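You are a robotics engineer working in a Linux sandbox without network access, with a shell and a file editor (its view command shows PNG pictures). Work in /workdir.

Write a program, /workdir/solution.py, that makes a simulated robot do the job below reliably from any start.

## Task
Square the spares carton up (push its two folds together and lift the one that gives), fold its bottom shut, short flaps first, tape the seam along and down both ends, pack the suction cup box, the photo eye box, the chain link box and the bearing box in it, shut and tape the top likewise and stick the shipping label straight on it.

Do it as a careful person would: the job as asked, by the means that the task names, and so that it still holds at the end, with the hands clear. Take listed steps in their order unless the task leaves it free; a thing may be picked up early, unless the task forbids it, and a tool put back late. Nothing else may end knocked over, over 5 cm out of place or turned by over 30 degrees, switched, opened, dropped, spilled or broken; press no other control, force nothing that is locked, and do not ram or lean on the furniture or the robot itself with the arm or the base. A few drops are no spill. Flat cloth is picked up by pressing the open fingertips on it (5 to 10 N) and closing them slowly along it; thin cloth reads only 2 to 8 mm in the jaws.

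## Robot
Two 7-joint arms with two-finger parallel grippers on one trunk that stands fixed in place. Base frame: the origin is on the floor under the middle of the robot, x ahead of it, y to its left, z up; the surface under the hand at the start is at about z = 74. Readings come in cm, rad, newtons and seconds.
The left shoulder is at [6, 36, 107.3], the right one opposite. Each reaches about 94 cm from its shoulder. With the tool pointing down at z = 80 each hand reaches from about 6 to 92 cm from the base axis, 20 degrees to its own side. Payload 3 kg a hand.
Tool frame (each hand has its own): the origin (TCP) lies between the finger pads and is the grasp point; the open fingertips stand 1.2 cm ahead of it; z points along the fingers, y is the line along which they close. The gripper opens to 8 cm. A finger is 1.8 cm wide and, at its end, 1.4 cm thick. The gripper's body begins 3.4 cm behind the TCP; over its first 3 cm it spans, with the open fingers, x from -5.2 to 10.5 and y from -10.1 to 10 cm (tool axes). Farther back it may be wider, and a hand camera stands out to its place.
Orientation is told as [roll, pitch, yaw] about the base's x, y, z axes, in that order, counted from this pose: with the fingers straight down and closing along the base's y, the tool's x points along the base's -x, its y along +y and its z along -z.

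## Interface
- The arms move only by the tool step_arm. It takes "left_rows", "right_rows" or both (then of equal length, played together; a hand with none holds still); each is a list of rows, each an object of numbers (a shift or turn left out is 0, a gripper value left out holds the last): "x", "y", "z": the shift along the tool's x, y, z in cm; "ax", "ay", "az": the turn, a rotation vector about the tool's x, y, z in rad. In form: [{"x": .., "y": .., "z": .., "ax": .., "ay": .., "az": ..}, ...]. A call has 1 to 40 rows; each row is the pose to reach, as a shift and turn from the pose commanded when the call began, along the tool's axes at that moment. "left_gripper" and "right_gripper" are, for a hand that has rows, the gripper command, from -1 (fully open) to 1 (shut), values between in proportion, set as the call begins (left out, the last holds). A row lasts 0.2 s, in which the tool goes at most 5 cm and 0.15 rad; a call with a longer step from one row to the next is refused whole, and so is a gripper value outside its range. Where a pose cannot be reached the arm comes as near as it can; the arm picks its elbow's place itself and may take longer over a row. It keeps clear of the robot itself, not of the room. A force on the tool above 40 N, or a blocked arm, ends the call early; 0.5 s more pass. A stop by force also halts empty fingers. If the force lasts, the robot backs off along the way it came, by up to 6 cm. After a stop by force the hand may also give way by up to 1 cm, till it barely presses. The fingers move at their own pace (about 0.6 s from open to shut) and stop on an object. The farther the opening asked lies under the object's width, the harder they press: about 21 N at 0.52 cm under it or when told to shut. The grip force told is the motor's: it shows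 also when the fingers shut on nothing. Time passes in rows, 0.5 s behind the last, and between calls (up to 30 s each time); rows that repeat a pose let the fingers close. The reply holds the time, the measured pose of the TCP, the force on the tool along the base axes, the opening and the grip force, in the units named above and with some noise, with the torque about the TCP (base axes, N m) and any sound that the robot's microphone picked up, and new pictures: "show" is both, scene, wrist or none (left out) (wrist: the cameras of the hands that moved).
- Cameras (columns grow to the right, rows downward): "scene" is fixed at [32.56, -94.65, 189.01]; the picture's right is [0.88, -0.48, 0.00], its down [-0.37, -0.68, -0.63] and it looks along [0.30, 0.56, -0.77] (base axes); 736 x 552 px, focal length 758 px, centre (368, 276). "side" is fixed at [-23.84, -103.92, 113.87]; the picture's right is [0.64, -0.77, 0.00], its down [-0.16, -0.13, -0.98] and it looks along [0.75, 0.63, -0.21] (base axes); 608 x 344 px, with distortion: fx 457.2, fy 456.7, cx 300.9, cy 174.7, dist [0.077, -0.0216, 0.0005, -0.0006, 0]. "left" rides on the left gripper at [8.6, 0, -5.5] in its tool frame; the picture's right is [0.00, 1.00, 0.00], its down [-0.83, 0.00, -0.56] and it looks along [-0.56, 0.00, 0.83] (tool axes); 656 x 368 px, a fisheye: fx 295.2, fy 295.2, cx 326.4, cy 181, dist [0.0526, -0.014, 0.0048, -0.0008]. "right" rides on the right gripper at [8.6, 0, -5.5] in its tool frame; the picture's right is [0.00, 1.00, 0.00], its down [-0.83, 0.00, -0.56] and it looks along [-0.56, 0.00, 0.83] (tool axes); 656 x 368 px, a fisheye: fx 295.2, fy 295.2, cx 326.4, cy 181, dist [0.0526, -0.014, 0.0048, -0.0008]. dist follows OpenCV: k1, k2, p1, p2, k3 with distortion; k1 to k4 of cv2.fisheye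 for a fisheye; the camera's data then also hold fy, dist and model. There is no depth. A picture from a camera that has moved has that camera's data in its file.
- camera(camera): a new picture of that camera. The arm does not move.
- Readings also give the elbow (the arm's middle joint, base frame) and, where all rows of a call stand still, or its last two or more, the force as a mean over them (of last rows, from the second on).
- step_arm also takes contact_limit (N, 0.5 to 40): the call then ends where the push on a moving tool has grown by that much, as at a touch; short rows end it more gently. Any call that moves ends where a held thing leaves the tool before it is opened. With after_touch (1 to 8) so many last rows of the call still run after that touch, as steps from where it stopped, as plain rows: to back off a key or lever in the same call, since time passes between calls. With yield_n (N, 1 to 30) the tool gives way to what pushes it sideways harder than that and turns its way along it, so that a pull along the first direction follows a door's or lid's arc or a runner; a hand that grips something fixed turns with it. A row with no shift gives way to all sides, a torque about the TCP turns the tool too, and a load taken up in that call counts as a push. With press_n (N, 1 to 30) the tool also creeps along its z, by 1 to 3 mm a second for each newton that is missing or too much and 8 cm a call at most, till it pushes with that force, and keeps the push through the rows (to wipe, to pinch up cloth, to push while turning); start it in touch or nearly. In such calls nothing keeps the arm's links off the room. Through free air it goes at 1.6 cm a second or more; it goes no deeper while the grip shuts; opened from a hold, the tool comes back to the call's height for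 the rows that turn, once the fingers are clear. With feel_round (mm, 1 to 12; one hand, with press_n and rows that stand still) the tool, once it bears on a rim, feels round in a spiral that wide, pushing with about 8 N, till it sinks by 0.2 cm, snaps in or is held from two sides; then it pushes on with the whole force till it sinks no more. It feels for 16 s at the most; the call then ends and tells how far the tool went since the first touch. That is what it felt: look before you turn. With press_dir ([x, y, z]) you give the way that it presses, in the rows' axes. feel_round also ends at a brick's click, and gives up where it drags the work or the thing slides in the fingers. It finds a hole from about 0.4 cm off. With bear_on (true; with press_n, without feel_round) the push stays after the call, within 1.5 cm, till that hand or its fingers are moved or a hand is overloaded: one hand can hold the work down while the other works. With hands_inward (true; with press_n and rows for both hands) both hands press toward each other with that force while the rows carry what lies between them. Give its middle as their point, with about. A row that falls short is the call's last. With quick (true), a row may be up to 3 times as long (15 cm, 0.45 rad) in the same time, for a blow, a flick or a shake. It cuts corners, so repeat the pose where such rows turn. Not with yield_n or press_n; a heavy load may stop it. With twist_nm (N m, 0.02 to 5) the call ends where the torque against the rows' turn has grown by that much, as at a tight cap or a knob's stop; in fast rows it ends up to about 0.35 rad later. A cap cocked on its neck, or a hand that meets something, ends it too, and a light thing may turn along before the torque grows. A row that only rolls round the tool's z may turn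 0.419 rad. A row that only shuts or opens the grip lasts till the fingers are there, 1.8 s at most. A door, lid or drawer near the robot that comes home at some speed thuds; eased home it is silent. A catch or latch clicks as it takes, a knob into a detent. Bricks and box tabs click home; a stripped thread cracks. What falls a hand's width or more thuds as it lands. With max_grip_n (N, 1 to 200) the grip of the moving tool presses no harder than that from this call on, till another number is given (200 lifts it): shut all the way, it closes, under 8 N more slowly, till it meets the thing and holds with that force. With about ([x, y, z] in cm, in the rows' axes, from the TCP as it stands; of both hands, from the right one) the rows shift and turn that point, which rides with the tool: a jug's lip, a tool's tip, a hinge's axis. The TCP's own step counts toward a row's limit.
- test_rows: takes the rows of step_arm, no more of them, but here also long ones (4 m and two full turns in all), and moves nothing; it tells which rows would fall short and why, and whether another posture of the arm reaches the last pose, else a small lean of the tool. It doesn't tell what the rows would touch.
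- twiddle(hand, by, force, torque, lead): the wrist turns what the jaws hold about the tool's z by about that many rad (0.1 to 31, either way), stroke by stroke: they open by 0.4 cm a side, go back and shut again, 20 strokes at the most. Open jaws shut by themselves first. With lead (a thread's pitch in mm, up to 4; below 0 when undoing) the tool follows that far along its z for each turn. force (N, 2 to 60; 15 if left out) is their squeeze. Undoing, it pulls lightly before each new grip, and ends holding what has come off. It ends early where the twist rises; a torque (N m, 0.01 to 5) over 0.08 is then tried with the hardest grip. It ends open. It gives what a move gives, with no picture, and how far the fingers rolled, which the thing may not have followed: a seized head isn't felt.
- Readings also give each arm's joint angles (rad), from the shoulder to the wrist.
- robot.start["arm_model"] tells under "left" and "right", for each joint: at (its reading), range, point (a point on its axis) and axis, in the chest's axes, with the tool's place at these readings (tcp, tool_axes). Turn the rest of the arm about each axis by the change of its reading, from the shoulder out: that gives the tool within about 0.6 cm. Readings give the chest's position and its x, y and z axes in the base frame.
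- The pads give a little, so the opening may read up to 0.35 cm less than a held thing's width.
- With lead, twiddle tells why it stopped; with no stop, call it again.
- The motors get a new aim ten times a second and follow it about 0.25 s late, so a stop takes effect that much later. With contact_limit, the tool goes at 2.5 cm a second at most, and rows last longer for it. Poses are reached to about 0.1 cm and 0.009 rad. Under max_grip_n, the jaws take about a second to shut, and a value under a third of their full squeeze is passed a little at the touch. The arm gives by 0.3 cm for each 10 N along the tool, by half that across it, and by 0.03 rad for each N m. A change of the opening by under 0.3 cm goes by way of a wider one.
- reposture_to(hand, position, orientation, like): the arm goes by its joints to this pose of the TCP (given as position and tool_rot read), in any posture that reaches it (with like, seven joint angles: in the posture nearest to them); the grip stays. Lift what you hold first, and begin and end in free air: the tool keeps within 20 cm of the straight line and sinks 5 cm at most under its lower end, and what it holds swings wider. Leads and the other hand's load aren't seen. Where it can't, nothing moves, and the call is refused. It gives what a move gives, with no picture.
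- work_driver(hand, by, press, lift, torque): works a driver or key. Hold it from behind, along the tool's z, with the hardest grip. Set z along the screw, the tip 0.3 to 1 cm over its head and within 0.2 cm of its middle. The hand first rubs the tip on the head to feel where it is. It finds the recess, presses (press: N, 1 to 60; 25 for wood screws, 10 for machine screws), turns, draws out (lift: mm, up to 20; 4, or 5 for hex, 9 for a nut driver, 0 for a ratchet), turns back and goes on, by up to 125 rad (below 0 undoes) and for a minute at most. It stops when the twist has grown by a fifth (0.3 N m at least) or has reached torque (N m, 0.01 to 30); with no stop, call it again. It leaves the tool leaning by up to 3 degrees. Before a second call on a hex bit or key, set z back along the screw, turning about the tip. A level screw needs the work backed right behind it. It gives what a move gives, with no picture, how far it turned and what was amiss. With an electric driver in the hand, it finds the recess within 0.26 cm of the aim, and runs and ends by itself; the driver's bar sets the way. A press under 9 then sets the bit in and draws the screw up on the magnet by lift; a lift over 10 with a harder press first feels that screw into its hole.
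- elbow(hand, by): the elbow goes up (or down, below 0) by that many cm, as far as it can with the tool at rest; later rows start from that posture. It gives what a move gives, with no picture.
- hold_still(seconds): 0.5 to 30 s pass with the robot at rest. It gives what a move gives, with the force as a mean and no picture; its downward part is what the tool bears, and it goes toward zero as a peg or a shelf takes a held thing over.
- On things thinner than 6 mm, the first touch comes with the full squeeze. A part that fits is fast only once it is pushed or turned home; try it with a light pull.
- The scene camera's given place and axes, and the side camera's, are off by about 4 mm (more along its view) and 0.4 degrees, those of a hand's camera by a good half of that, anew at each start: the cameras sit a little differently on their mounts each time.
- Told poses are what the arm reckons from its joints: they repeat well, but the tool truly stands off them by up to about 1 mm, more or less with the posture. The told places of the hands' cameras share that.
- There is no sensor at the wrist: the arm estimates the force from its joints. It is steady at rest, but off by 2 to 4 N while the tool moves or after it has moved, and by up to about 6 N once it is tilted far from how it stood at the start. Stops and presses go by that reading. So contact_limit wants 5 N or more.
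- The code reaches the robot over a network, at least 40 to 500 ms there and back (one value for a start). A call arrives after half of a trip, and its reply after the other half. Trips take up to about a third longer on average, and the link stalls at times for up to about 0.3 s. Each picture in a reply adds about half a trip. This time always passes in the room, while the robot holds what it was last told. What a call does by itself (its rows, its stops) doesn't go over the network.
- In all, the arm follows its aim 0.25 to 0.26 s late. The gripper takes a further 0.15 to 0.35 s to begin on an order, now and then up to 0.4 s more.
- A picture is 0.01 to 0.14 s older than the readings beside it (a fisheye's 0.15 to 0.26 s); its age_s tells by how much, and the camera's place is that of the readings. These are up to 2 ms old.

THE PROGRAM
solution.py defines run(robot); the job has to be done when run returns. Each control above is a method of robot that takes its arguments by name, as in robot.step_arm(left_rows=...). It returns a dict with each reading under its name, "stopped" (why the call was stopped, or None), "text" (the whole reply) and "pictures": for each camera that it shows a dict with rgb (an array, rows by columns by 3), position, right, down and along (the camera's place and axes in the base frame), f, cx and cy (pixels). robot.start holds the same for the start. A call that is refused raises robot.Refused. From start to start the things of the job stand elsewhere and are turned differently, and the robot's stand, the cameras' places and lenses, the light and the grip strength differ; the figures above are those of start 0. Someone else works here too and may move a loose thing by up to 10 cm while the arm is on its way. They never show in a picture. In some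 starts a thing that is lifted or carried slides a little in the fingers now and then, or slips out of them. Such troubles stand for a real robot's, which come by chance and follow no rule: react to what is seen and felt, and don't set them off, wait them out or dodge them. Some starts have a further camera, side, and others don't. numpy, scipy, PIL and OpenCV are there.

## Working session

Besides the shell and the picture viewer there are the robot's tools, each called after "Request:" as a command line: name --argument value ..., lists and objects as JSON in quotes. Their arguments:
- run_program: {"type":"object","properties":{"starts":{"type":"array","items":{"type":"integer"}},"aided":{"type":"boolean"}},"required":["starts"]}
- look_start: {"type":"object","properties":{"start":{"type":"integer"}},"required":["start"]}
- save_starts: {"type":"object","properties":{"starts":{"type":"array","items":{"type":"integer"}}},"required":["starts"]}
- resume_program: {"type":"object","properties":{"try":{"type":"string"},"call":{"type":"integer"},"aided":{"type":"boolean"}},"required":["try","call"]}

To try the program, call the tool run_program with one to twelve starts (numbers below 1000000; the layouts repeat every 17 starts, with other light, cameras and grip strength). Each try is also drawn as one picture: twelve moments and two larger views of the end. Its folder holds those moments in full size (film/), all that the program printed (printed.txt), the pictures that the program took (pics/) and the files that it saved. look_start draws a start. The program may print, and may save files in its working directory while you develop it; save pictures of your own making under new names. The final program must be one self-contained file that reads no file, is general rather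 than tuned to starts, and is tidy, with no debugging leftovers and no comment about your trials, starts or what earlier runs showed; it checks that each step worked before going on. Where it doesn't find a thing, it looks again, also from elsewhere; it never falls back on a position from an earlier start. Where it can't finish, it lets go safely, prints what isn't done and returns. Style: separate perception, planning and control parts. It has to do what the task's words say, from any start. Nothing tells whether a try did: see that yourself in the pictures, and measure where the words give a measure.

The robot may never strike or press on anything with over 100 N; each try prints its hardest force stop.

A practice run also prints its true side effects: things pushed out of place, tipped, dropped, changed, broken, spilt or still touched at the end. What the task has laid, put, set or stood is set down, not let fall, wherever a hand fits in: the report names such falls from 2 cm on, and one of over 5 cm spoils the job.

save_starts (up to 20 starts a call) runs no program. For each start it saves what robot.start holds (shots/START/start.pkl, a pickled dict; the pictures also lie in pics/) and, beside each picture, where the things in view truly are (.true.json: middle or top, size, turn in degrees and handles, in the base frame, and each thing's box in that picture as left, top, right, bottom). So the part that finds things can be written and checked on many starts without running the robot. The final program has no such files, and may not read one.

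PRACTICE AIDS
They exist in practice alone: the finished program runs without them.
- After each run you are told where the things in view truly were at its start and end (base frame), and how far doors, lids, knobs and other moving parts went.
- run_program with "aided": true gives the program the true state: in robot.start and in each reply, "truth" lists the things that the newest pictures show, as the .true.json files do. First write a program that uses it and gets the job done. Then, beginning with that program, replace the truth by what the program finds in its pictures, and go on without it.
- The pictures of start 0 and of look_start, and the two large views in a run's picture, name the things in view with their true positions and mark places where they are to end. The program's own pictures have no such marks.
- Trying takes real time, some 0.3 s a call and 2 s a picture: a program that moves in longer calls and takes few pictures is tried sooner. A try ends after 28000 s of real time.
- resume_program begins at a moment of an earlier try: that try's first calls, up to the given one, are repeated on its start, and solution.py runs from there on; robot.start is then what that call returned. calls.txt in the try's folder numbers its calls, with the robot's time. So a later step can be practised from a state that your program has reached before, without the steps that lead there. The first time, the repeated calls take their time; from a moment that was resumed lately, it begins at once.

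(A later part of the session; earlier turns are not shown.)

```bash
cd /workdir; cat src/9_job.py
```

```text
# ===================================================================== the job

TRIES = 4
SURVEY = {LEFT: [((72, 12), 180), ((70, 8), 235), ((70, 8), 100)],          # places on the bench, and from which side
          RIGHT: [((78, -56), 180), ((72, -30), 180), ((72, -30), 270), ((72, -30), 110)]}
TAPING_POSTURE = np.array([-1.1, 1.5, 1.5, 1.35, -0.5, 0.9, -3.4])          # elbow out: one sweep does the whole seam
BEFORE_TAPING = np.array([-18.0, 4, -45])                                   # station of the roller


class Job:
    def __init__(self, robot):
        self.arms = Arms(robot)
        self.world = self.layout = None
        self.gun_grip = GUN_GRIP
        self.gun_place = None       # where the gun was taken from, till it is back

    def steps(self):
        def bottom(carton):
            return to_shut(carton, self.layout.folding, self.layout.taping)

        def top(carton):
            return to_shut(carton, self.layout.packing, self.layout.sealing)

        return [("finding the things", self.survey),
                ("clearing room for the carton", self.clear_room),
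                ("squaring the carton up", lambda: self.work(lambda carton: to_square(carton, self.layout))),
                ("folding the bottom", partial(self.work, bottom)),
                ("taping the bottom", partial(self.tape, bottom)),
                ("turning the carton over", self.open_for_packing),
                *((f"packing the {spare.name}", partial(self.pack, spare)) for spare in SPARES),
                ("folding the top", partial(self.work, top)),
                ("taping the top", partial(self.tape, top)),
                ("sticking the label on", self.stick_label),
                ("putting the tape gun back", self.tidy_gun)]

    # ------------------------------------------------------------------ moving

    def obstacles(self):
        return self.world.obstacles() if self.world else [Block(at(100, 0, BENCH_Z), (50, 100, 12))]

    def go(self, paths, postures=None):
        """Takes hands to the starts of their paths, in postures that suit them; an empty hand makes way if need be."""
        arms, obstacles = self.arms, self.obstacles()
        empty = [hand for hand in HANDS if OTHER[hand] in paths and arms.loads[hand] is None]
        for goals in [postures] if postures else start_postures(paths):
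            for making_way in (None, None, *empty):
                if making_way is not None:
                    arms.travel(making_way, REST[making_way], best_posture(making_way, [REST[making_way]])[0], obstacles)
                waiting = sorted((hand for hand in paths if arms.aims[hand] is not paths[hand][0]), key=lambda hand: hand == making_way)
                if all([arms.travel(hand, paths[hand][0], goals[hand], obstacles) for hand in waiting]):
                    return
        raise Trouble("the arms find no way to the work")

    def rest(self, *hands):
        self.go({hand: [REST[hand]] for hand in hands})

    def go_to_start(self, routine):
        hands = routine[0].waypoints[0].poses()
        idle = [hand for hand in HANDS if hand not in hands and self.arms.loads[hand] is None]
        if idle and in_the_way(self.arms.balls(idle[0]), routine):
            self.rest(*idle)
        self.go({hand: path_of(hand, routine) for hand in hands})
        self.arms.play(routine[0])

    def perform(self, routine):
        for step in routine:
            self.arms.play(step)

    def close_in(self, plan, look):
        """Goes to the start of a routine and looks from there, till the thing is where it was planned for."""
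        routine = plan()
        for _ in range(TRIES):
            self.go_to_start(routine)
            look(self.arms.pictures(routine[0].waypoints[0].poses()))
            routine = plan()
            if all(self.arms.aims[hand].distance(pose) < 2 and self.arms.aims[hand].angle(pose) < 10
                   for hand, pose in routine[0].waypoints[0].poses().items()):
                return routine
        raise Trouble("the thing does not stay in its place")

    @contextmanager
    def attempt(self):
        """After a trouble the hands come clear of the work, so that it can be looked at and tried again."""
        try:
            yield
        except Trouble as trouble:
            self.note(trouble)
            self.back_off()

    def note(self, trouble):
        print(f"Trying again: {trouble}")

    def back_off(self):
        """Sets down what was just picked up and lifts the hands; they keep what they have carried away."""
        arms = self.arms
        with suppress(Trouble):
            arms.retrace()
        for hand in (hand for hand in HANDS if arms.loads[hand] is None):
            with suppress(Trouble):
                arms.play(stroke(Waypoint(**{hand: arms.aims[hand]}), gap=min(WIDE_OPEN, arms.gap(hand) + 1.5), dwell=0.6))
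        for hand in HANDS:
            with suppress(Trouble):
                arms.play(stroke(Waypoint(**{hand: (arms.aims[hand] @ at(z=-3)).raised(np.clip(104 - arms.aims[hand].p[2], 0, 22))})))

    def give_up(self):
        """Lowers what the hands still carry till it touches, and lets go."""
        for hand, aim in self.arms.aims.items():
            if self.arms.loads[hand] is not None:
                with suppress(Trouble):
                    self.arms.play(stroke(Waypoint(**{hand: aim.raised(BENCH_Z + 3 - aim.p[2])}), limit=TOUCH / 2))
                self.arms.emptied(hand)
        self.back_off()

    # ----------------------------------------------------------------- looking

    def view(self, target, azimuths, distance=42, slant=30):
        """Pictures of a point, by hand from these sides."""
        poses = {hand: reachable_view(hand, target, azimuth, distance, slant, self.obstacles()) for hand, azimuth in azimuths.items()}
        poses = {hand: [pose] for hand, pose in poses.items() if pose is not None}
        self.go(poses)
        return self.arms.pictures(poses)

    def view_bench(self, count=None, turn=0, distance=48):
        pictures = []
        for hand, views in SURVEY.items():
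            self.rest(OTHER[hand])
            for place, azimuth in views[:count]:
                pictures += self.view(np.r_[place, BENCH_Z], {hand: azimuth + turn}, distance, 20)
        return pictures

    def search(self, find, pictures=()):
        """What `find` sees in these pictures or, failing that, from other places."""
        found = find(pictures) if pictures else None
        found = found or find(self.view_bench(count=2)) or find(self.view_bench(turn=30, distance=38))
        if found is None:
            raise Trouble("a thing is not to be seen")
        return found

    def survey(self):
        pictures = self.view_bench()
        self.arms.mountings, self.world = calibrated(pictures, self.search(find_world, pictures))
        self.layout = Layout(self.world)

    def look_at_carton(self, *guesses):
        guess = guesses[0]
        pictures = self.view(guess.pose.p, {LEFT: guess.pose.yaw + 115, RIGHT: guess.pose.yaw - 115}, slant=35)
        self.world.carton = self.search(lambda pictures: find_carton(pictures, self.world, guesses), pictures)
        return pictures

    def tracked_carton(self, pictures, *in_front):
        world = self.world
        around = world.solids(without=[world.carton]) + [block for thing in in_front for block in thing.solids()]
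        return track_carton(pictures, world.carton, around)

    def confirm_carton(self, pictures):
        if seen := self.tracked_carton(pictures):
            self.world.carton = seen
        else:
            self.look_at_carton(self.world.carton)

    def look_at_box(self, spare, pictures=()):
        self.world.boxes[spare] = self.search(lambda pictures: find_box(pictures, self.world, spare), pictures)

    def look_at_gun(self, near):
        target = np.r_[max(near.p[0], self.world.bench.front + 12), near.p[1], BENCH_Z]
        pictures = [picture for azimuth in (130, 210) for picture in self.view(target, {RIGHT: azimuth}, 42, 20)]
        self.world.gun = self.search(lambda pictures: find_gun(pictures, self.world), pictures)

    def look_at_feeder(self, pictures=()):
        self.world.feeder = self.search(lambda pictures: find_feeder(pictures, self.world), pictures)

    # ------------------------------------------------------------------ carton

    def work(self, next_move):
        """Does what the carton needs next and looks at it again, till it needs nothing more."""
        def plan():
            move = next_move(self.world.carton)
            if move is None:
                raise Trouble("the carton has changed")
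            return move[0]

        for _ in range(2 * TRIES + 1):
            if next_move(self.world.carton) is None:
                return
            result = self.world.carton
            with self.attempt():
                routine = self.close_in(plan, self.confirm_carton)
                result = next_move(self.world.carton)[1]
                self.perform(routine)
            before, self.world.carton = self.world.carton, result
            self.look_at_carton(result, before)
        raise Trouble("the carton does not come out as it should")

    def open_for_packing(self):
        self.work(lambda carton: to_receive(carton, self.layout))

    # ------------------------------------------------------------------- boxes

    def clear_room(self):
        """Boxes that the flat carton hems in get their turn once it has been drawn near."""
        self.arrange_boxes()
        self.work(lambda carton: to_draw_near(carton, self.layout))
        self.arrange_boxes()

    def arrange_boxes(self):
        boxes = self.world.boxes
        for _ in range(TRIES * len(SPARES)):
            misplaced = [spare for spare in boxes if not well_placed(self.world, self.layout, spare, boxes[spare])]
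            misplaced.sort(key=lambda spare: -boxes[spare].pose.p[1])
            if not any(map(self.shift, misplaced)) and not any(map(self.slide, misplaced)):
                return

    def approach_box(self, spare, routine, within):
        """Goes to the start of a routine and gives the box as it is seen from there."""
        planned = self.world.boxes[spare]
        self.go_to_start(routine)
        self.look_at_box(spare, self.arms.pictures(routine[0].waypoints[0].poses()))
        box = self.world.boxes[spare] = self.world.boxes[spare].turned_like(planned)
        if box.pose.distance(planned.pose) > within or box.pose.angle(planned.pose) > 10 or norm(np.subtract(box.size, planned.size)) > 0.4:
            raise Trouble(f"the {spare.name} has been moved")
        self.go_to_start(routine)
        return box

    def take(self, spare, grasp, onward):
        box = self.approach_box(spare, taking_box(self.world.boxes[spare], grasp) + onward, 1.2)
        self.perform(taking_box(box, grasp))
        return box

    def shift(self, spare):
        """Moves a box to a better place; tells whether there was a way to try."""
        plan = shifting_plan(self.world, self.layout, spare)
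        if plan is None:
            return False
        grasp, place = plan
        route = carrying_route(self.world, spare, grasp, place)
        carrying, setting = carrying_box(grasp, route), setting_box(grasp, route[-1], [place.moved(up=1.5), place.moved(up=0.15)])
        with self.attempt():
            self.take(spare, grasp, carrying + setting)
            self.perform(carrying)
            self.set_down(setting, 2.4)
        self.look_at_box(spare, self.arms.pictures([grasp.hand]))
        return True

    def set_down(self, routine, short_by):
        """A box that touches just short of its place is let go there."""
        *lowering, release, leaving, lifting = routine
        (hand, goal), = release.waypoints[0].poses().items()
        try:
            self.perform(lowering)
        except Trouble:
            if self.arms.pose(hand).distance(goal) > short_by:
                raise
            release = release._replace(waypoints=[Waypoint(**{hand: self.arms.pose(hand)})])
        self.perform([release, leaving, lifting])

    def slide(self, spare):
        """Draws a box to where it can be grasped; tells whether there was a way to try."""
        routine = sliding_plan(self.world, spare)
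        if routine is None:
            return False
        with self.attempt():
            self.approach_box(spare, routine, 0.8)
            self.perform(routine)
        self.look_at_box(spare, self.arms.pictures(routine[0].waypoints[0].poses()))
        return True

    def pack(self, spare):
        world = self.world
        for _ in range(2 * TRIES):
            self.open_for_packing()
            grasp = packing_grasp(world, world.carton, spare, world.boxes[spare])
            if grasp is None:
                if not (self.shift(spare) or self.slide(spare)):
                    self.work(lambda carton: to_stand(carton, self.layout.aside, carrying=carrying_by_flaps))
                    self.arrange_boxes()
                continue
            with self.attempt():
                self.put_in(spare, grasp)
            pictures = self.view(world.carton.pose.p, {LEFT: world.carton.pose.yaw + 180}, 36, 8)
            self.confirm_carton(pictures)
            if inside := find_packed(pictures, world.carton, spare):
                world.packed[spare] = inside
                del world.boxes[spare]
                return
            self.look_at_box(spare)
        raise Trouble(f"the {spare.name} does not get into the carton")

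    def put_in(self, spare, grasp):
        world, arms = self.world, self.arms

        def descent(grasp):
            return descent_into(world.carton, world.packed.values(), world.boxes[spare], grasp, SLOTS[spare])

        route = carrying_route(world, spare, grasp, descent(grasp)[0], LIFTS[-1:])
        box = self.take(spare, grasp, carrying_box(grasp, route) + setting_box(grasp, route[-1], descent(grasp)))
        self.perform(carrying_box(grasp, route))
        planned = replace(box, pose=arms.pose(LEFT) @ grasp.tool.inverse())
        pictures = self.view(planned.pose.raised(-4).p, {RIGHT: world.carton.pose.yaw - 110}, 32, 68)
        seen = find_held(pictures, planned, arms.pose(LEFT))
        if seen is None or seen.pose.distance(planned.pose) > 1.5 or seen.pose.angle(planned.pose) > 15:
            raise Trouble(f"the {spare.name} sits badly in the fingers")
        world.carton = self.tracked_carton(pictures + arms.pictures([LEFT]), seen) or world.carton
        held = grasp._replace(tool=seen.pose.inverse() @ arms.pose(LEFT))
        self.set_down(setting_box(held, route[-1], descent(held)), 1.5)

    # -------------------------------------------------------------------- tape

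    def tape(self, shutting):
        world = self.world
        for _ in range(2 * TRIES):
            self.work(shutting)
            self.take_gun()
            with self.attempt():
                self.use_gun()
            self.return_gun()
            pictures = self.look_at_carton(replace(world.carton, flaps=SHUT), replace(world.carton, flaps=FOLDED))
            if is_taped(pictures, world.carton):
                with suppress(Trouble):
                    self.tidy_gun()
                return
        raise Trouble("the tape does not cover the seam and both its ends")

    def take_gun(self):
        world, arms = self.world, self.arms
        self.look_at_gun(world.gun.pose)
        self.gun_place = self.gun_place or world.gun
        for _ in range(2 * TRIES):
            routine = to_get_gun(world)
            with self.attempt():
                self.go_to_start(routine)
                self.perform(routine)
                if is_ready(world):
                    world.gun, self.gun_grip = None, GUN_GRIP
                    arms.loads[RIGHT] = balls_of(Gun(GUN_GRIP.inverse()).blocks()) + (0, 0, 0, 1.5)
                    return
            self.look_at_gun(arms.pose(RIGHT))
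        raise Trouble("the tape gun does not stay in the hand")

    def return_gun(self):
        routine = returning_gun(self.gun_place, self.gun_grip)
        for _ in range(TRIES):
            if self.arms.loads[RIGHT] is None:
                self.look_at_gun(self.arms.pose(RIGHT) @ GUN_GRIP.inverse())
                if is_at(self.world.gun, self.gun_place):
                    self.gun_place = None
                return
            with self.attempt():
                self.go_to_start(routine)
                self.perform(routine)
        raise Trouble("the tape gun cannot be put back")

    def tidy_gun(self):
        for _ in range(TRIES):
            if self.gun_place is None:
                return
            self.take_gun()
            self.return_gun()
        raise Trouble("the tape gun does not lie in its place")

    def use_gun(self):
        world, arms = self.world, self.arms
        ready = roller_at(world.carton, GUN_GRIP, *BEFORE_TAPING)
        self.go({RIGHT: [ready.right]}, {RIGHT: nearest_posture(RIGHT, ready.right, TAPING_POSTURE)})
        pictures = self.view(ready.load.pose.p, {LEFT: 170}, 38, 60)
        self.go_to_start(holding_shut(world.carton))
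        pictures += arms.pictures([LEFT])
        gun = find_held(pictures, Gun(arms.pose(RIGHT) @ GUN_GRIP.inverse()), arms.pose(RIGHT))
        if gun is not None:
            self.gun_grip = gun.pose.inverse() @ ready.right
        if gun is None or not is_at(gun, ready.load, 4.0):
            raise Trouble("the tape gun sits badly in the fingers")
        carton = self.tracked_carton(pictures, gun)
        if carton is None:
            raise Trouble("the carton has been moved")
        self.perform(holding_shut(carton))
        world.carton = replace(carton, flaps=SHUT)
        self.run_tape(world.carton, self.gun_grip)

    def run_tape(self, carton, held):
        """One strip: up the right end, along the seam and down the left end, the left hand holding the carton."""
        arms, (_, along, up) = self.arms, carton.pose.R.T

        def roll(*stations, speed=3.0):
            nonlocal station
            waypoints = []
            for goal in np.array(stations):
                count = max(norm((goal - station)[:2]) / (speed * Arms.ROW_TIME), abs(goal - station)[2] / 4)
                waypoints += [roller_at(carton, held, *mix(station, goal, share)) for share in shares(count)]
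                station = goal
            arms.play(stroke(*waypoints, speed=20, holds=Gun.GRIP_WIDTH))

        def press(deepest, count, direction, push):
            nonlocal station
            stations = np.linspace(station, deepest, count)
            station = stations[arms.feel([roller_at(carton, held, *each) for each in stations], direction, push)]
            return station

        station = BEFORE_TAPING
        roll((-13.6, -4.2, -58))
        wall = press((-10.6, -3.8, -58), 13, -along, 4.8)[0]
        roll((wall, 1.1, -58), (wall - 1.3, -0.7, -58), speed=1.5)
        roll((wall - 1.1, 1.6, -30), (-10.2, 2.1, 7))
        top = press((-10.2, 0.3, 7), 13, up, 8)[1]
        roll((-4, top, 7), speed=2)
        arms.play(stroke(on_seam(carton, 5, 25, 10), speed=8))
        self.rest(LEFT)
        arms.lower_elbow(RIGHT, 20)
        roll((10.8, top, 7), (10.8, top + 0.7, 9), (12.9, top + 0.6, 70), (13.4, -0.6, 85))
        self.go({LEFT: [on_seam(carton, 0, 15, up).left for up in (12, 0)]})
        arms.play(stroke(on_seam(carton, 0, 15, -0.7), speed=7))
        wall = press((11.4, -0.6, 85), 14, along, 7)[0]
        roll((wall, -4.7, 85), (wall + 0.6, -4.7, 85), speed=1.5)
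        arms.play(stroke(on_seam(carton, 0, 15, 12)))
        self.rest(LEFT)
        roll((17, -4.5, 60), (17, 15, 20), speed=4)

    # ------------------------------------------------------------------- label

    def stick_label(self):
        world = self.world
        for _ in range(TRIES):
            self.work(lambda carton: to_stand(carton, self.layout.labelling))
            hand = label_hand(world.feeder)
            with self.attempt():
                self.take_label(hand)
            for _ in range(TRIES):
                if self.arms.loads[hand] is not None:
                    with self.attempt():
                        self.lay_label(hand)
            if label := self.label_on_lid():
                break
        else:
            raise Trouble("the label does not get onto the carton")
        with self.attempt():
            self.go_to_start(dabbing_label(label.pose))
            self.perform(dabbing_label(label.pose))
        label = self.label_on_lid()
        if label is None or not is_at(label, Label(label_place(world.carton))):
            raise Trouble("the label does not lie straight on the carton")

    def take_label(self, hand):
        from_above = self.view(self.world.feeder.pose.p, {hand: 180}, 32, 25)
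        self.look_at_feeder(from_above)
        self.perform(self.close_in(lambda: taking_label(hand, self.world.feeder), lambda pictures: self.look_at_feeder(from_above + pictures)))
        self.arms.loads[hand] = ball_row((0, 0, 3), (0, 0, 7), 5.0, 2)

    def lay_label(self, hand):
        world = self.world
        place = label_place(world.carton, hand)
        self.go_to_start(laying_label(hand, place))
        pictures = self.arms.pictures([OTHER[hand]])
        planned = Label(place @ LABEL_PINCH @ at(5.1))
        seen = find_held(pictures, planned, place @ LABEL_PINCH @ at(axes=rx(-90))) or planned
        world.carton = self.tracked_carton(pictures, seen) or world.carton
        self.perform(laying_label(hand, label_place(world.carton, hand), planned.pose.inverse() @ seen.pose))

    def label_on_lid(self):
        place = label_place(self.world.carton)
        pictures = self.view(place.p, {RIGHT: place.heading}, 30, 10)
        self.confirm_carton(pictures)
        return find_label(pictures, label_place(self.world.carton))


def run(robot):
    job = Job(robot)
    steps = job.steps()
    for number, (_, step) in enumerate(steps):
        try:
            step()
        except (Trouble, robot.Refused) as trouble:
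            job.give_up()
            print(f"Stopped: {trouble}. Not done: {', '.join(name for name, _ in steps[number:])}.")
            break
    with suppress(Trouble):
        job.rest(*HANDS)
```

```bash
cd /workdir; cat src/8_control.py
```

```text
# ===================================================================== control

class Arms:
    """Moves the arms, and keeps track of the poses that they were last told."""

    ROW_TIME, ROW_TURN, MOST_ROWS = 0.2, 7.0, 40
    GIVE = np.array([0.015, 0.015, 0.03])   # cm for each newton, along the tool's axes

    def __init__(self, robot):
        self.robot = robot
        self.readings = robot.hold_still(seconds=0.5)
        self.aims = {hand: self.pose(hand) for hand in HANDS}
        self.mountings = {hand: at() for hand in HANDS}     # of the cameras, from their told places
        self.loads = dict.fromkeys(HANDS)                   # balls in the tool's frame
        self.ways_back = []                                 # strokes that undo the last ones

    def pose(self, hand):
        turn = Rotation.from_euler("xyz", self.readings[f"{hand}_tool_rot"]).as_matrix()
        return Pose(np.array(self.readings[f"{hand}_position"], float), turn @ hanging(180))

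    def joints(self, hand):
        return np.array(self.readings[f"{hand}_joint angles"])

    def gap(self, hand):
        return self.readings[f"{hand}_finger_gap"]

    def force(self, hand):
        return np.array(self.readings.get(f"{hand}_mean force", self.readings[f"{hand}_force"]))

    def carried(self, hand):
        balls = hand_balls(self.gap(hand))
        return balls if self.loads[hand] is None else np.vstack([balls, self.loads[hand]])

    def balls(self, hand):
        return arm_balls(hand, self.joints(hand), self.carried(hand))

    def pictures(self, hands):
        self.readings = self.robot.hold_still(seconds=0.5)
        bare = {hand: arm_balls(hand, self.joints(hand), hand_balls(self.gap(hand))) for hand in HANDS}
        return [Picture(self.robot.camera(camera=hand)["pictures"][hand], hand, self.mountings[hand], self.gap(hand), bare[OTHER[hand]])
                for hand in hands]

    def rows_of(self, step):
        """For each hand the poses of a stroke's rows, after the pose where it begins."""
        paths = {hand: [self.aims[hand]] for hand in step.waypoints[0].poses()}
        for waypoint in step.waypoints:
            legs = {hand: (paths[hand][-1], goal) for hand, goal in waypoint.poses().items()}
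            rows = max(max(start.distance(goal) / (step.speed * self.ROW_TIME), start.angle(goal) / self.ROW_TURN)
                       for start, goal in legs.values())
            for hand, (start, goal) in legs.items():
                paths[hand] += [start.toward(goal, share) for share in shares(rows)]
        return {hand: path + path[-1:] * round(step.dwell / self.ROW_TIME) for hand, path in paths.items()}

    def play(self, step):
        """Plays a stroke; raises Trouble where it is cut short."""
        paths = self.rows_of(step)
        gap_before = min(WIDE_OPEN, max(map(self.gap, paths)))
        for first in range(1, max(map(len, paths.values())), self.MOST_ROWS):
            if stopped := self.send({hand: path[first:first + self.MOST_ROWS] for hand, path in paths.items()}, step):
                break
        self.remember(step, paths, gap_before)
        self.check(stopped)
        for hand, path in paths.items():
            if step.holds is not None and not max(step.holds - 0.5, step.holds / 2) <= self.gap(hand) <= step.holds + 0.4:
                self.emptied(hand)
                raise Trouble(f"the {hand} hand does not hold what it should")
            if step.press is not None and self.pose(hand).distance(path[-1]) > 1.8:
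                raise Trouble(f"the {hand} hand did not meet what it was to press on")

    def check(self, stopped):
        for hand in HANDS:
            if f"({hand} hand): the held thing left" in str(stopped):
                self.emptied(hand)
        if stopped:
            raise Trouble(stopped)

    def emptied(self, hand):
        self.loads[hand], self.ways_back = None, []

    def remember(self, step, paths, gap_before):
        """Keeps the way back from as far as a stroke got; there is none past a press or a release."""
        if step.gap or step.press is not None:
            for hand in paths:
                self.emptied(hand)
            return
        rows = [Waypoint(**dict(zip(paths, poses))) for poses in zip(*paths.values())]
        misses = [sum(self.pose(hand).distance(pose) + self.pose(hand).angle(pose) / 5 for hand, pose in row.poses().items()) for row in rows]
        opening = {} if step.gap is None else {"gap": gap_before, "dwell": 0.6}
        self.ways_back.append(stroke(*rows[max(np.argmin(misses) - 1, 0)::-1], speed=min(step.speed, 5), **opening))

    def retrace(self):
        """Undoes the last strokes, so that what was picked up is set down where it was."""
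        try:
            for step in self.ways_back[::-1]:
                self.play(step)
        finally:
            self.ways_back = []

    def send(self, paths, step):
        """Gives the reason why the rows were cut short, if they were."""
        orders = {} if step.limit is None else {"contact_limit": step.limit}
        for hand, path in paths.items():
            aim = self.aims[hand]
            pressed = np.zeros(3) if step.press is None else unit(step.press) @ aim.R
            rows = [np.r_[pose.p - pressed * (pose.p @ pressed), Rotation.from_matrix(pose.R).as_rotvec()]
                    for pose in (aim.inverse() @ pose for pose in path)]
            orders[f"{hand}_rows"] = [dict(zip(("x", "y", "z", "ax", "ay", "az"), row.tolist())) for row in rows]
            if step.gap is not None:
                orders[f"{hand}_gripper"] = float(1 - 2 * step.gap / WIDE_OPEN)
            if step.press is not None:
                orders.update(press_n=float(norm(step.press)), press_dir=pressed.tolist(), bear_on=step.bear_on)
        self.readings = self.robot.step_arm(**orders)
        stopped = self.readings["stopped"] or next((key for key in self.readings if "out of reach" in key), None)
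        for hand, path in paths.items():
            self.aims[hand] = self.likely_aim(hand, path[-1]) if stopped or step.press is not None else path[-1]
        return stopped

    def likely_aim(self, hand, asked):
        """After a stop or a press, the robot aims where it stands but for what it gives under the push."""
        pose = self.pose(hand)
        return Pose(pose.to_base(-self.GIVE * (self.force(hand) @ pose.R)), asked.R if pose.angle(asked) < 1.5 else pose.R)

    def feel(self, waypoints, direction, push):
        """Goes through the right hand's waypoints till it is pushed that hard; gives the number of the last one."""
        for number, waypoint in enumerate(waypoints):
            self.play(stroke(waypoint, speed=3, dwell=0.4))
            if number < 2:
                free = self.force(RIGHT)
            elif (self.force(RIGHT) - free) @ direction >= push:
                return number
        raise Trouble("nothing is felt where the carton should be")

    def travel(self, hand, pose, posture, obstacles):
        """Takes an arm by its joints to a pose; tells whether it found a way."""
        if self.aims[hand].distance(pose) < 3 and np.abs(self.joints(hand) - posture).max() < 0.35:
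            self.play(stroke(Waypoint(**{hand: pose})))
            return True
        if distance_between(arm_balls(hand, posture, self.carried(hand)), self.balls(OTHER[hand])) < 1:
            return False
        way = joint_way(hand, self.joints(hand), posture, self.carried(hand), obstacles, self.balls(OTHER[hand]))
        if way is None:
            return False
        stops = [mix(first, second, share) for first, second in zip(way, way[1:]) for share in shares(np.abs(second - first).max() / 0.9)]
        for joints in stops[:-1]:
            self.reposture(hand, forward(hand, joints)[0], joints)
        self.reposture(hand, pose, posture)
        return True

    def reposture(self, hand, pose, joints):
        """Where the robot refuses to go by its joints, the tool takes the same way in rows."""
        turn = Rotation.from_matrix(pose.R @ hanging(180)).as_euler("xyz")
        if any(hand in step.waypoints[0].poses() for step in self.ways_back):
            self.ways_back = []
        try:
            self.readings = self.robot.reposture_to(hand=hand, position=pose.p.tolist(), orientation=turn.tolist(), like=joints.tolist())
        except self.robot.Refused:
            way = [forward(hand, mix(self.joints(hand), joints, share))[0] for share in shares(6)[:-1]] + [pose]
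            self.play(stroke(*(Waypoint(**{hand: passed}) for passed in way)))
        else:
            self.aims[hand] = self.likely_aim(hand, pose) if self.readings["stopped"] else pose
            self.check(self.readings["stopped"])

    def lower_elbow(self, hand, by):
        self.readings, self.ways_back = self.robot.elbow(hand=hand, by=-by), []
```

```bash
cd /workdir; cat src/6_routines.py
```

```text
# ================================================== planning: how the hands move

class Waypoint(NamedTuple):
    left: Pose = None
    right: Pose = None
    load: object = None         # the thing that the hands move, as it then stands

    def poses(self):
        return {hand: pose for hand, pose in zip(HANDS, self) if pose is not None}


class Stroke(NamedTuple):
    """A routine is a list of strokes. Its first one is in free air, with the work in view."""
    waypoints: tuple
    speed: float = 12.0         # cm/s
    gap: float = None           # of the fingers, set as the stroke begins
    dwell: float = 0.0          # seconds of rest at its end
    limit: float = None         # push that tells of an unplanned touch
    holds: float = None         # thickness that has to be between the fingers afterwards
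    press: np.ndarray = None    # force that takes the place of the waypoints' position along it
    bear_on: bool = False       # whether that force stays after the stroke


def stroke(*waypoints, **how):
    return Stroke(waypoints, **how)


def pinch(waypoint, thickness=None):
    return stroke(waypoint, gap=0.0, dwell=0.8, holds=thickness)


def hold_down(waypoint, push):
    return stroke(waypoint, press=-push * UP, dwell=1.4, bear_on=True)


TOUCH = 12.0
END_OF = {LEFT: LEFT_FLAP, RIGHT: RIGHT_FLAP}
MID_TIP, CAMERA_TIP, BACK_TIP = (np.array([x, 0, TIP]) for x in (0, TIP_SIDE, -TIP_SIDE))


def touching(frame, point, axes, fingertip):
    """The tool with these axes and a point of its fingertips at a point, both told in a frame."""
    return frame @ at(*point, axes) @ at(*-fingertip)


def pushing(carton, which, angle, lever, axes, fingertip=MID_TIP, aside=0.0, onto_face=1.0):
    """The tool with a fingertip on the outer face of a flap; its axes are told in the wall's frame."""
    axes = ry(angle) @ axes
    stand_off = BOARD + onto_face * np.abs(axes[0, :2]) @ (TIP_SIDE, FINGER / 2)
    return touching(carton.flap(which, angle), (stand_off, aside, lever), axes, fingertip)


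def gliding(carton, spot, count=8):
    """The carton on its way to a spot, just over the bench."""
    return [carton.toward(spot, share).moved(up=0.7) for share in np.linspace(0, 1, count)]


def dragging(carton, spot, turn_by=1.0):
    """Slides the flat carton under the fingertips; it has turned at that share of the way."""
    def on_top(flat, up=0.0):
        height = flat.wall(BACK_FLAP).p[2] + BOARD + TIP + up
        return Waypoint(right=at(*flat.pose.p[:2], height, hanging(flat.pose.yaw - 90)), load=flat)

    def between(step):
        turned = carton.pose.toward(spot.pose, min(1.0, step / steps / turn_by))
        return replace(spot, pose=Pose(mix(carton.pose.p, spot.pose.p, step / steps), turned.R) @ at(y=sway * (step % 2)))

    steps = 14
    sway = max(0, 0.9 * carton.pose.angle(spot.pose) - carton.pose.distance(spot.pose)) / steps     # it turns only while it slides
    return [stroke(on_top(carton, 16), gap=WIDE_OPEN),
            stroke(on_top(carton, 1)),
            stroke(on_top(between(0)), press=-12 * UP, dwell=1.6),
            stroke(*(on_top(between(step + 1)) for step in range(steps)), speed=3.5, press=-12 * UP),
            stroke(on_top(spot, 14))]


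def opening(carton):
    """Pushes the folds of the flat carton together and lifts the right one."""
    ground = at(*carton.wall(FRONT_FLAP).p[:2], BENCH_Z, rz(carton.pose.yaw))

    def left(y, z, tilt=6.0):
        return touching(ground, (0, y, z), hanging(90, -tilt), BACK_TIP)

    def right(y, z):
        return touching(ground, (0, y, z), hanging(-90), BACK_TIP)

    def under_fold(skew, slack, below):
        return right(-10.8 - 2 * HALF_WIDTH * cos(skew) - slack, 2 * HALF_WIDTH * sin(skew) - below)

    def raising(share):
        return Waypoint(left(11.5, 0.3 + 1.5 * share, 6 + 22 * min(1, 1.2 * share)),
                        under_fold(mix(26, 82, share), min(0.3, 1.5 * share), 0.35 + 1.8 * share))

    inward = ground.R[:, 1]
    return [stroke(Waypoint(left(12.3, 16), right(-27.2, 16)), gap=2.8),
            stroke(Waypoint(left(12.3, 2), right(-27.2, 2))),
            stroke(Waypoint(left(12.3, 0.3), right(-27.2, 0.25)), limit=TOUCH),
            stroke(Waypoint(left(11.5, 0.3), right(-26.5, 0.25)), speed=4),
            stroke(Waypoint(right=right(-25.4, 0.25)), press=10 * inward, dwell=1.6),
            stroke(Waypoint(right=right(-25.0, 0.25)), press=26 * inward, dwell=0.8),
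            stroke(Waypoint(right=right(-25.0, 2.75)), press=26 * inward, speed=1.0),
            stroke(Waypoint(right=right(-24.3, 6.25)), press=10 * inward, speed=1.25),
            stroke(*(raising(share) for share in shares(24)), dwell=1.0),
            stroke(*(Waypoint(right=under_fold(mix(82, 36, share), 0.3 + share, 2.15 - share)) for share in shares(12))),
            stroke(Waypoint(left(15, 20, 10), right(-28.5, 20)))]


def standing_up(carton, spot):
    """Takes the opened carton by its back flap and sets it on its far flaps."""
    def by_flap(tube, tilt, back=0.0, up=0.0):
        tool = tube.flap(BACK_FLAP, 0) @ at(0, -6, 6.2 + back, ry(max(0, 20 - tilt)) @ hanging(90, 35))
        return Waypoint(right=tool.raised(up), load=tube)

    def rising(share):
        tube, tilt = carton.toward(spot, share), mix(first, 90, share)
        lowest = (HALF_WIDTH * sin(tube.skew) + 2 * BOARD) * cos(tilt) + (LONG_CREASE + FLAP) * sin(tilt)
        return by_flap(tube.moved(up=BENCH_Z + lowest + 1.0 - tube.pose.p[2]), tilt)

    first = 0 if carton.lies else 90
    return [stroke(by_flap(carton, first - 18, back=3, up=14), gap=3.2),
            stroke(by_flap(carton, first, back=4)),
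            stroke(by_flap(carton, first), limit=TOUCH),
            pinch(by_flap(carton, first), 2 * BOARD),
            stroke(*(rising(share) for share in shares(18)), holds=2 * BOARD),
            stroke(by_flap(spot, 90), speed=2),
            stroke(by_flap(spot, 90), gap=1.2, dwell=0.4),
            stroke(by_flap(spot, 90, up=4), speed=6)]


def by_short_flaps(carton, up=0.0, splay=None):
    def tool(which):
        angle = carton.flaps[which] if splay is None else -splay
        return (carton.flap(which, angle) @ at(0, 0, 6, ry(max(0, angle + 5)) @ hanging(-90))).raised(up)

    return Waypoint(tool(LEFT_FLAP), tool(RIGHT_FLAP), carton)


def carrying_by_flaps(carton, spot, overbend=None, splay=5.0):
    """Takes the open carton to a spot; walls that are bent over on the way spring back to square."""
    def carried(start, end, count):
        return (by_short_flaps(tube, splay=5) for tube in gliding(start, end, count))

    if overbend is None:
        way = [stroke(*carried(carton, spot, 14))]
    else:
        bent = replace(spot.moved(yaw=(90 - overbend) / 3), skew=overbend)
        way = [stroke(*carried(carton, bent, 24), dwell=2.0), stroke(*carried(bent, spot, 9))]
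    return [stroke(by_short_flaps(carton, 11), gap=np.interp(carton.skew, (25, 60), (2.0, 4.0))),
            stroke(by_short_flaps(carton, 3.2)),
            stroke(by_short_flaps(carton), limit=TOUCH),
            pinch(by_short_flaps(carton), 2 * BOARD),
            *way,
            stroke(by_short_flaps(spot, splay=5), speed=2, holds=2 * BOARD),
            stroke(by_short_flaps(spot, splay=splay), by_short_flaps(spot, splay=5), speed=2),
            stroke(by_short_flaps(spot, splay=5), gap=3.2, dwell=0.4),
            stroke(by_short_flaps(spot, 5, splay=5), speed=8)]


def by_ends(carton, slack, tilt=16.0, height=3.0):
    """Both hands with their fingertips at the end walls."""
    fingertip = np.array([TIP_SIDE * np.clip((tilt - 90) / 4, -1, 1), 0, TIP])
    point = (BOARD + slack, 0, height - TIP_SIDE - fingertip[0])
    return Waypoint(*(touching(carton.wall(END_OF[hand]), point, hanging(0, -tilt), fingertip) for hand in HANDS), carton)


SQUEEZED = -0.32


def carrying_by_ends(carton, spot):
    return [stroke(by_ends(carton, 1.5, 6, 17), gap=WIDE_OPEN),
            stroke(by_ends(carton, 1.5), limit=TOUCH),
            stroke(by_ends(carton, SQUEEZED), speed=2),
            stroke(*(by_ends(tube, SQUEEZED) for tube in gliding(carton, spot, 14))),
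            stroke(by_ends(spot, SQUEEZED), by_ends(spot, 2), speed=2.5),
            stroke(by_ends(spot, 3, height=16))]


def turning_over(carton, spot):
    """Rolls the carton between both hands about its long axis."""
    axis = at(0, 0, 1.0)
    aloft = Pose(np.array([spot.pose.p[0] - 4, spot.pose.p[1] + 1, BENCH_Z + 22]), spot.pose.R)
    rolled, landed = aloft @ at(axes=ry(180)), spot.pose @ at(axes=ry(180)) @ axis

    def held(pose, tilt, slack=SQUEEZED):
        return by_ends(replace(carton, pose=pose @ axis.inverse()), slack, tilt, axis.p[2] + TIP_SIDE)

    start = carton.pose @ axis
    return [stroke(by_ends(carton, 2, 30, 16), gap=WIDE_OPEN),
            stroke(held(start, 40, 1.5), limit=TOUCH),
            stroke(held(start, 40), speed=2),
            stroke(*(held(start.toward(aloft, share), mix(40, 75, share)) for share in shares(12))),
            stroke(*(held(aloft @ at(axes=ry(180 * share)), mix(75, 110, share)) for share in shares(30))),
            stroke(held(rolled.toward(landed, 0.5), 110), held(landed.raised(1), 110), speed=8),
            stroke(held(landed.raised(0.05), 110), speed=1.5),
            stroke(held(landed, 110, 3), speed=3.5),
            stroke(held(landed.raised(22), 110, 6)._replace(load=None))]


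def flaring(carton):
    """Bends the front flap outward, so that the hand's camera finds room over it."""
    def steadying(up=0.0):
        return (carton.flap(BACK_FLAP) @ at(0, 0, 4.7, hanging(90))).raised(up)

    def bending(angle, up=0.0):
        axes = ry(-angle) @ hanging(0, -np.interp(angle, (30, 110), (30, 8)))
        return touching(carton.flap(FRONT_FLAP, -angle), (-BOARD, 0, 6), axes, CAMERA_TIP).raised(up)

    def swing(start, end):
        return (Waypoint(right=bending(mix(start, end, share))) for share in shares(abs(end - start) / 6))

    return [stroke(Waypoint(steadying(12), bending(40, 16))),
            stroke(Waypoint(left=steadying(4.5)), gap=4.0),
            stroke(Waypoint(left=steadying()), limit=TOUCH),
            pinch(Waypoint(left=steadying()), 2 * BOARD),
            stroke(Waypoint(right=bending(-12, 5)), Waypoint(right=bending(-12)), gap=WIDE_OPEN, speed=8),
            stroke(*swing(-12, 128), dwell=2.5),
            stroke(*swing(128, 60), Waypoint(right=bending(60, 18))),
            stroke(Waypoint(left=steadying()), gap=3.0, dwell=0.4),
            stroke(Waypoint(left=steadying(8)))]


def folding_short_flaps(carton):
    """Both at once and well past flat, each by the inner finger of a hand that straddles its wall."""
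    def both(angle, up=0.0):
        share = np.clip((angle + 15) / 143, 0, 1)
        axes = ry(5 * (1 - share ** 2)) @ hanging(-90)
        inner_tip = MID_TIP + (0, (WIDE_OPEN + FINGER) / 2, 0)
        return Waypoint(*(pushing(carton, END_OF[hand], angle, mix(5.5, 3.3, share), axes, inner_tip, aside=-3.2).raised(up)
                          for hand in HANDS))

    first = min(0, carton.flaps[LEFT_FLAP], carton.flaps[RIGHT_FLAP]) - 15
    return [stroke(both(first, 12), gap=WIDE_OPEN),
            stroke(both(first, 3)),
            stroke(both(first), limit=TOUCH),
            stroke(*(both(mix(first, 128, share)) for share in shares(24)), dwell=1.6),
            stroke(both(128, 14))]


def folding_long_flaps(carton):
    """The right hand keeps the short flaps down till the back flap lies on them."""
    def on_edge(which, angle, sink=0.4, up=0.0):
        onto_face = np.interp(angle, (35, 80), (0, 1))
        axes = hanging(0, -np.interp(angle, (0, 50), (12, 30)))
        return pushing(carton, which, angle, FLAP - sink - 0.9 * onto_face, axes, aside=4, onto_face=onto_face) @ at(z=-up)

    def on_face(angle, lever=5.8, up=0.0):
        return pushing(carton, FRONT_FLAP, angle, lever, hanging(0, -np.interp(angle, (-80, 0), (50, 25)))).raised(up)

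    def on_short_flaps(up):
        return touching(carton.pose, (-4.7, 0, SHORT_CREASE + BOARD + up), hanging(180), MID_TIP)

    def edge_fold(hand, which, last):
        first = carton.flaps[which] - 1
        return [stroke(Waypoint(**{hand: on_edge(which, first, 0, 0.8)}), gap=2.0),
                stroke(Waypoint(**{hand: on_edge(which, first)}), speed=1),
                stroke(*(Waypoint(**{hand: on_edge(which, mix(first, last, share))}) for share in shares(24)))]

    if carton.flaps[FRONT_FLAP] > -20:
        front = edge_fold(RIGHT, FRONT_FLAP, 91)
    else:
        below = carton.flaps[FRONT_FLAP] - 21
        front = [stroke(Waypoint(right=on_face(below, 10.5, 10)), Waypoint(right=on_face(below, 10.5))),
                 stroke(Waypoint(right=on_face(below)), speed=5),
                 stroke(*(Waypoint(right=on_face(mix(below, 95, share))) for share in shares(32)))]
    return [stroke(Waypoint(on_edge(BACK_FLAP, carton.flaps[BACK_FLAP], 0, 10), on_short_flaps(17)), gap=WIDE_OPEN),
            stroke(Waypoint(right=on_short_flaps(6))),
            stroke(Waypoint(right=on_short_flaps(-0.3)), speed=5),
            *edge_fold(LEFT, BACK_FLAP, 92),
            stroke(Waypoint(right=on_short_flaps(10)), speed=8),
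            *front,
            stroke(front[-1].waypoints[-1], dwell=6.0),
            stroke(Waypoint(on_edge(BACK_FLAP, 20, 0, 4), on_edge(FRONT_FLAP, 20, 0, 4)), speed=7)]


def on_seam(carton, along, lean, up, across=0.0):
    return Waypoint(left=touching(carton.pose, (across, along, LID + up), hanging(90, -lean), CAMERA_TIP))


def holding_shut(carton):
    """The left hand presses both long flaps down, after bringing the one that stands higher inward."""
    back, front = carton.flaps[BACK_FLAP], carton.flaps[FRONT_FLAP]
    higher = min(back, front, 50)
    across = np.sign(front - back) * np.interp(higher, (35, 50), (2.5, 0))
    edge = FLAP * cos(higher)
    return [stroke(on_seam(carton, 5, 25, 16, across), gap=WIDE_OPEN),
            stroke(on_seam(carton, 5, 25, edge + 1, across)),
            stroke(on_seam(carton, 5, 25, edge - 0.5, across), on_seam(carton, 5, 25, 4.3), on_seam(carton, 5, 25, 0), speed=3),
            hold_down(on_seam(carton, 5, 25, 0), 22)]


GUN_GRIP = at(-7.2, -1.7, 0, hanging(180, -37))     # the tool in the gun's frame
GUN_SAG = at(axes=ry(-4))                           # while it is carried flat
GUN_UPRIGHT = np.array([[0, 0, -1.0], [0, -1, 0], [-1, 0, 0]])


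def gun_way(gun, held):
    """From the gun's place on the bench up into free air."""
    steps = ((0, 1), (4, 4)) if gun.stands else ((0, 2.5), (0, 7), (6, 15))
    places = [gun.pose.raised(up) @ at(-back) for back, up in steps]
    return [Waypoint(right=place @ held @ GUN_SAG, load=Gun(place)) for place in places]


def over_gun(gun, back=3.0, off=17.0):
    return Waypoint(right=gun.pose @ at(-back, 0, off) @ GUN_GRIP)


def taking_gun(gun):
    return [stroke(over_gun(gun), gap=5.2),
            stroke(over_gun(gun, 0, 5)),
            stroke(over_gun(gun, 0, 0), limit=TOUCH),
            pinch(over_gun(gun, 0, 0), Gun.GRIP_WIDTH),
            stroke(*gun_way(gun, GUN_GRIP), speed=10, holds=Gun.GRIP_WIDTH)]


def toppling_gun(gun, way, hand, axes):
    """Tips a gun that stands on its edge onto its side; the fingertips rise with it."""
    def at_roll(ahead, up, back=0.0):
        tip = gun.pose.to_base(Gun.ROLL) + ahead * way + up * UP
        return Waypoint(**{hand: touching(at(), tip, axes, MID_TIP + back * UP)})

    touch = -Gun.HEIGHT - np.abs(way @ axes[:, :2]) @ (TIP_SIDE, FINGER + 0.5)
    return [stroke(at_roll(touch - 2.5, 2.5, 13), gap=1.0),
            stroke(at_roll(touch - 2.5, 2.5), limit=TOUCH),
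            stroke(at_roll(touch, 2.5), at_roll(touch + 3, 4.6), at_roll(touch + 7, 5.2), speed=2.5),
            stroke(at_roll(touch + 7, 5.2, 13))]


def returning_gun(gun, held):
    way, tool = gun_way(gun, held)[::-1], gun.pose @ held
    return [stroke(way[0], holds=Gun.GRIP_WIDTH),
            stroke(*way[1:], speed=10),
            stroke(Waypoint(right=tool), speed=2),
            stroke(Waypoint(right=tool), gap=6.0, dwell=0.6),
            stroke(Waypoint(right=tool.raised(5)), over_gun(gun))]


def relaying_gun(gun, place, facing, follow, laps):
    """Draws the gun up by its butt till it hangs between the fingers, and trails it down at a place, hub up.

    facing is 1 with the camera toward the gun's head, else -1; the hand follows the butt's arc by that share,
    and turns by so many laps more than it has to.
    """
    length = Gun.ROLLER[0] + Gun.ROLLER_RADIUS - Gun.BUTT[0]

    def arc(lying, azimuth, facing, follow):
        butt, ahead = lying.pose.to_base(Gun.BUTT), lying.pose.R[:, 0]
        return [Pose(butt + follow * length * (1 - cos(angle)) * ahead + (length * sin(angle) + Gun.HEIGHT * (cos(angle) - 1)) * UP,
                     hanging(azimuth, facing * angle * 3 / 8)) for angle in range(0, 81, 5)]

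    def through(*poses, **how):
        return stroke(*(Waypoint(right=pose) for pose in poses), **how)

    azimuth, last_facing = gun.pose.heading + 90 * (1 - facing), facing if gun.hub_up else -facing
    turn = wrapped(place.pose.heading + 90 * (1 - last_facing) - azimuth) + 360 * laps
    up, down = arc(gun, azimuth, facing, follow), arc(place, azimuth + turn, last_facing, 1.15)[::-1]
    aloft = [Pose(mix(up[-1].p, down[0].p, share) + 2.5 * UP, hanging(azimuth + turn * share, 30 * mix(facing, last_facing, share)))
             for share in np.linspace(0, 1, 17)]
    return [through(up[0].raised(17), gap=5.2),
            through(up[0].raised(5)),
            through(up[0], limit=TOUCH),
            pinch(Waypoint(right=up[0]), Gun.GRIP_WIDTH),
            through(*up, speed=7, holds=Gun.GRIP_WIDTH),
            through(*aloft, speed=8, holds=Gun.GRIP_WIDTH),
            through(*down, speed=6),
            through(down[-1], gap=5.2, dwell=0.6),
            through(down[-1].raised(17))]


def roller_at(carton, held, along, up, pitch):
    """The gun's roller over the seam, its handle pitched toward the way it goes."""
    gun = carton.pose @ at(0, along, LID + up, rx(-pitch) @ GUN_UPRIGHT) @ at(*-Gun.ROLLER)
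    return Waypoint(right=gun @ held, load=Gun(gun))


def by_label(hand, label, back, up, pitch):
    """The fingers above and below the near end of a label that lies at this pose."""
    axes = ry(pitch - 90) @ hanging(-90 if hand == LEFT else 90)
    return Waypoint(**{hand: label @ at(-back, 0, up, axes)})


def taking_label(hand, label):
    def tool(back, up, pitch):
        return by_label(hand, label.pose, back, up, pitch)

    return [stroke(tool(18, 11, 33), gap=2.0),
            stroke(tool(9, 1.2, 33)),
            stroke(tool(5.4, 0.5, 33), tool(5.1, 1.15, 27), speed=2),
            pinch(tool(5.1, 1.15, 27)),
            stroke(tool(6.1, 2.65, 27), tool(10.1, 5.15, 27), speed=2.5),
            stroke(tool(15, 16, 27), speed=6)]


def label_place(carton, hand=LEFT):
    """On the lid beside the seam, turned as that hand lays it."""
    return carton.pose @ at(3.4, 0, LID, rz(-90 if hand == LEFT else 90))


def on_label(hand, place, along, up=0.0, lean=-15):
    return Waypoint(**{hand: touching(place, (along, 0, up), hanging(0, lean), CAMERA_TIP)})


def dab(hand, place, along):
    return [stroke(on_label(hand, place, along, 2), on_label(hand, place, along, 0.3), gap=3.0, speed=6),
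            stroke(on_label(hand, place, along), press=-9 * UP, dwell=1.4),
            stroke(on_label(hand, place, along, 2))]


LABEL_PINCH = at(-5, 0, 13, ry(45))     # where the label hangs from the fingers, as seen from its place


def laying_label(hand, place, askew=at()):
    """The other hand pins the label down while the fingers come off its glue."""
    def tool(back, up, pitch):
        return by_label(hand, place @ askew.inverse(), back, up, pitch)

    *pinning, lifting = dab(OTHER[hand], place, 3.4)
    return [stroke(tool(5, 13, 35)._replace(**on_label(OTHER[hand], place, 9, 24, -6).poses())),
            stroke(tool(4.4, 8, 40), speed=5),
            stroke(tool(4.4, 5, 45), tool(4.4, 2.3, 47), speed=2.5),
            *pinning,
            stroke(tool(4.6, 2.6, 47), gap=1.2, dwell=0.6),
            stroke(tool(9, 2.8, 47), speed=1.5),
            stroke(tool(12, 12, 47), speed=8),
            lifting,
            stroke(on_label(OTHER[hand], place, 9, 14))]


def dabbing_label(place):
    """Presses the label on, from its middle outward."""
    over = stroke(on_label(RIGHT, place, 0, 14))
    return [over, *(step for along in (0.0, -3.8, 3.8) for step in dab(RIGHT, place, along)), over]


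class Grasp(NamedTuple):
    hand: str
    tool: Pose          # in the box's frame
    width: float
    gap: float

    def on(self, box, up=0.0, held=True):
        load = replace(box, pose=box.pose.raised(up))
        return Waypoint(load=load if held else None, **{self.hand: load.pose @ self.tool})


def taking_box(box, grasp):
    return [stroke(Waypoint(**{grasp.hand: box.pose @ grasp.tool @ at(z=-12)}), gap=grasp.gap),
            stroke(grasp.on(box, 3, held=False)),
            stroke(grasp.on(box, held=False), limit=TOUCH),
            pinch(grasp.on(box), grasp.width),
            stroke(grasp.on(box, 1.5), speed=5, holds=grasp.width)]


def carrying_box(grasp, route):
    return [stroke(*map(grasp.on, route), holds=grasp.width)]


def setting_box(grasp, aloft, descent):
    """Lowers a box from aloft through some places."""
    place = descent[-1]
    return [stroke(grasp.on(descent[0], min(aloft.pose.p[2] - descent[0].pose.p[2], 11.5))),
            stroke(*map(grasp.on, descent), limit=TOUCH),
            stroke(grasp.on(place, held=False), gap=min(WIDE_OPEN, grasp.width + 1.4), dwell=0.6),
            stroke(grasp.on(place, 4, held=False), speed=6),
            stroke(grasp.on(place, max(aloft.pose.p[2] - place.pose.p[2], 12), held=False))]


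def sliding_box(box, place, hand, axes, push=7.0):
    """Draws a box over the bench under the shut fingertips."""
    trailing = -0.6 * unit(place.pose.p - box.pose.p)
    lowest = MID_TIP + np.r_[np.clip(-5 * axes[2, :2], -1, 1) * (TIP_SIDE, FINGER), 0]

    def on_top(where, up=0.0, back=0.0):
        tool = touching(at(*where.pose.p + trailing), (0, 0, box.size[2] / 2 + up), axes, lowest)
        return Waypoint(**{hand: tool @ at(z=-back)})

    return [stroke(on_top(box, back=11), gap=3.0),
            stroke(on_top(box, 3), on_top(box, 0.6), gap=0.0, speed=8),
            stroke(on_top(box), press=-push * UP, dwell=1.4),
            stroke(on_top(place), press=-push * UP, speed=3),
            stroke(on_top(place, 3), on_top(place, back=11))]
```

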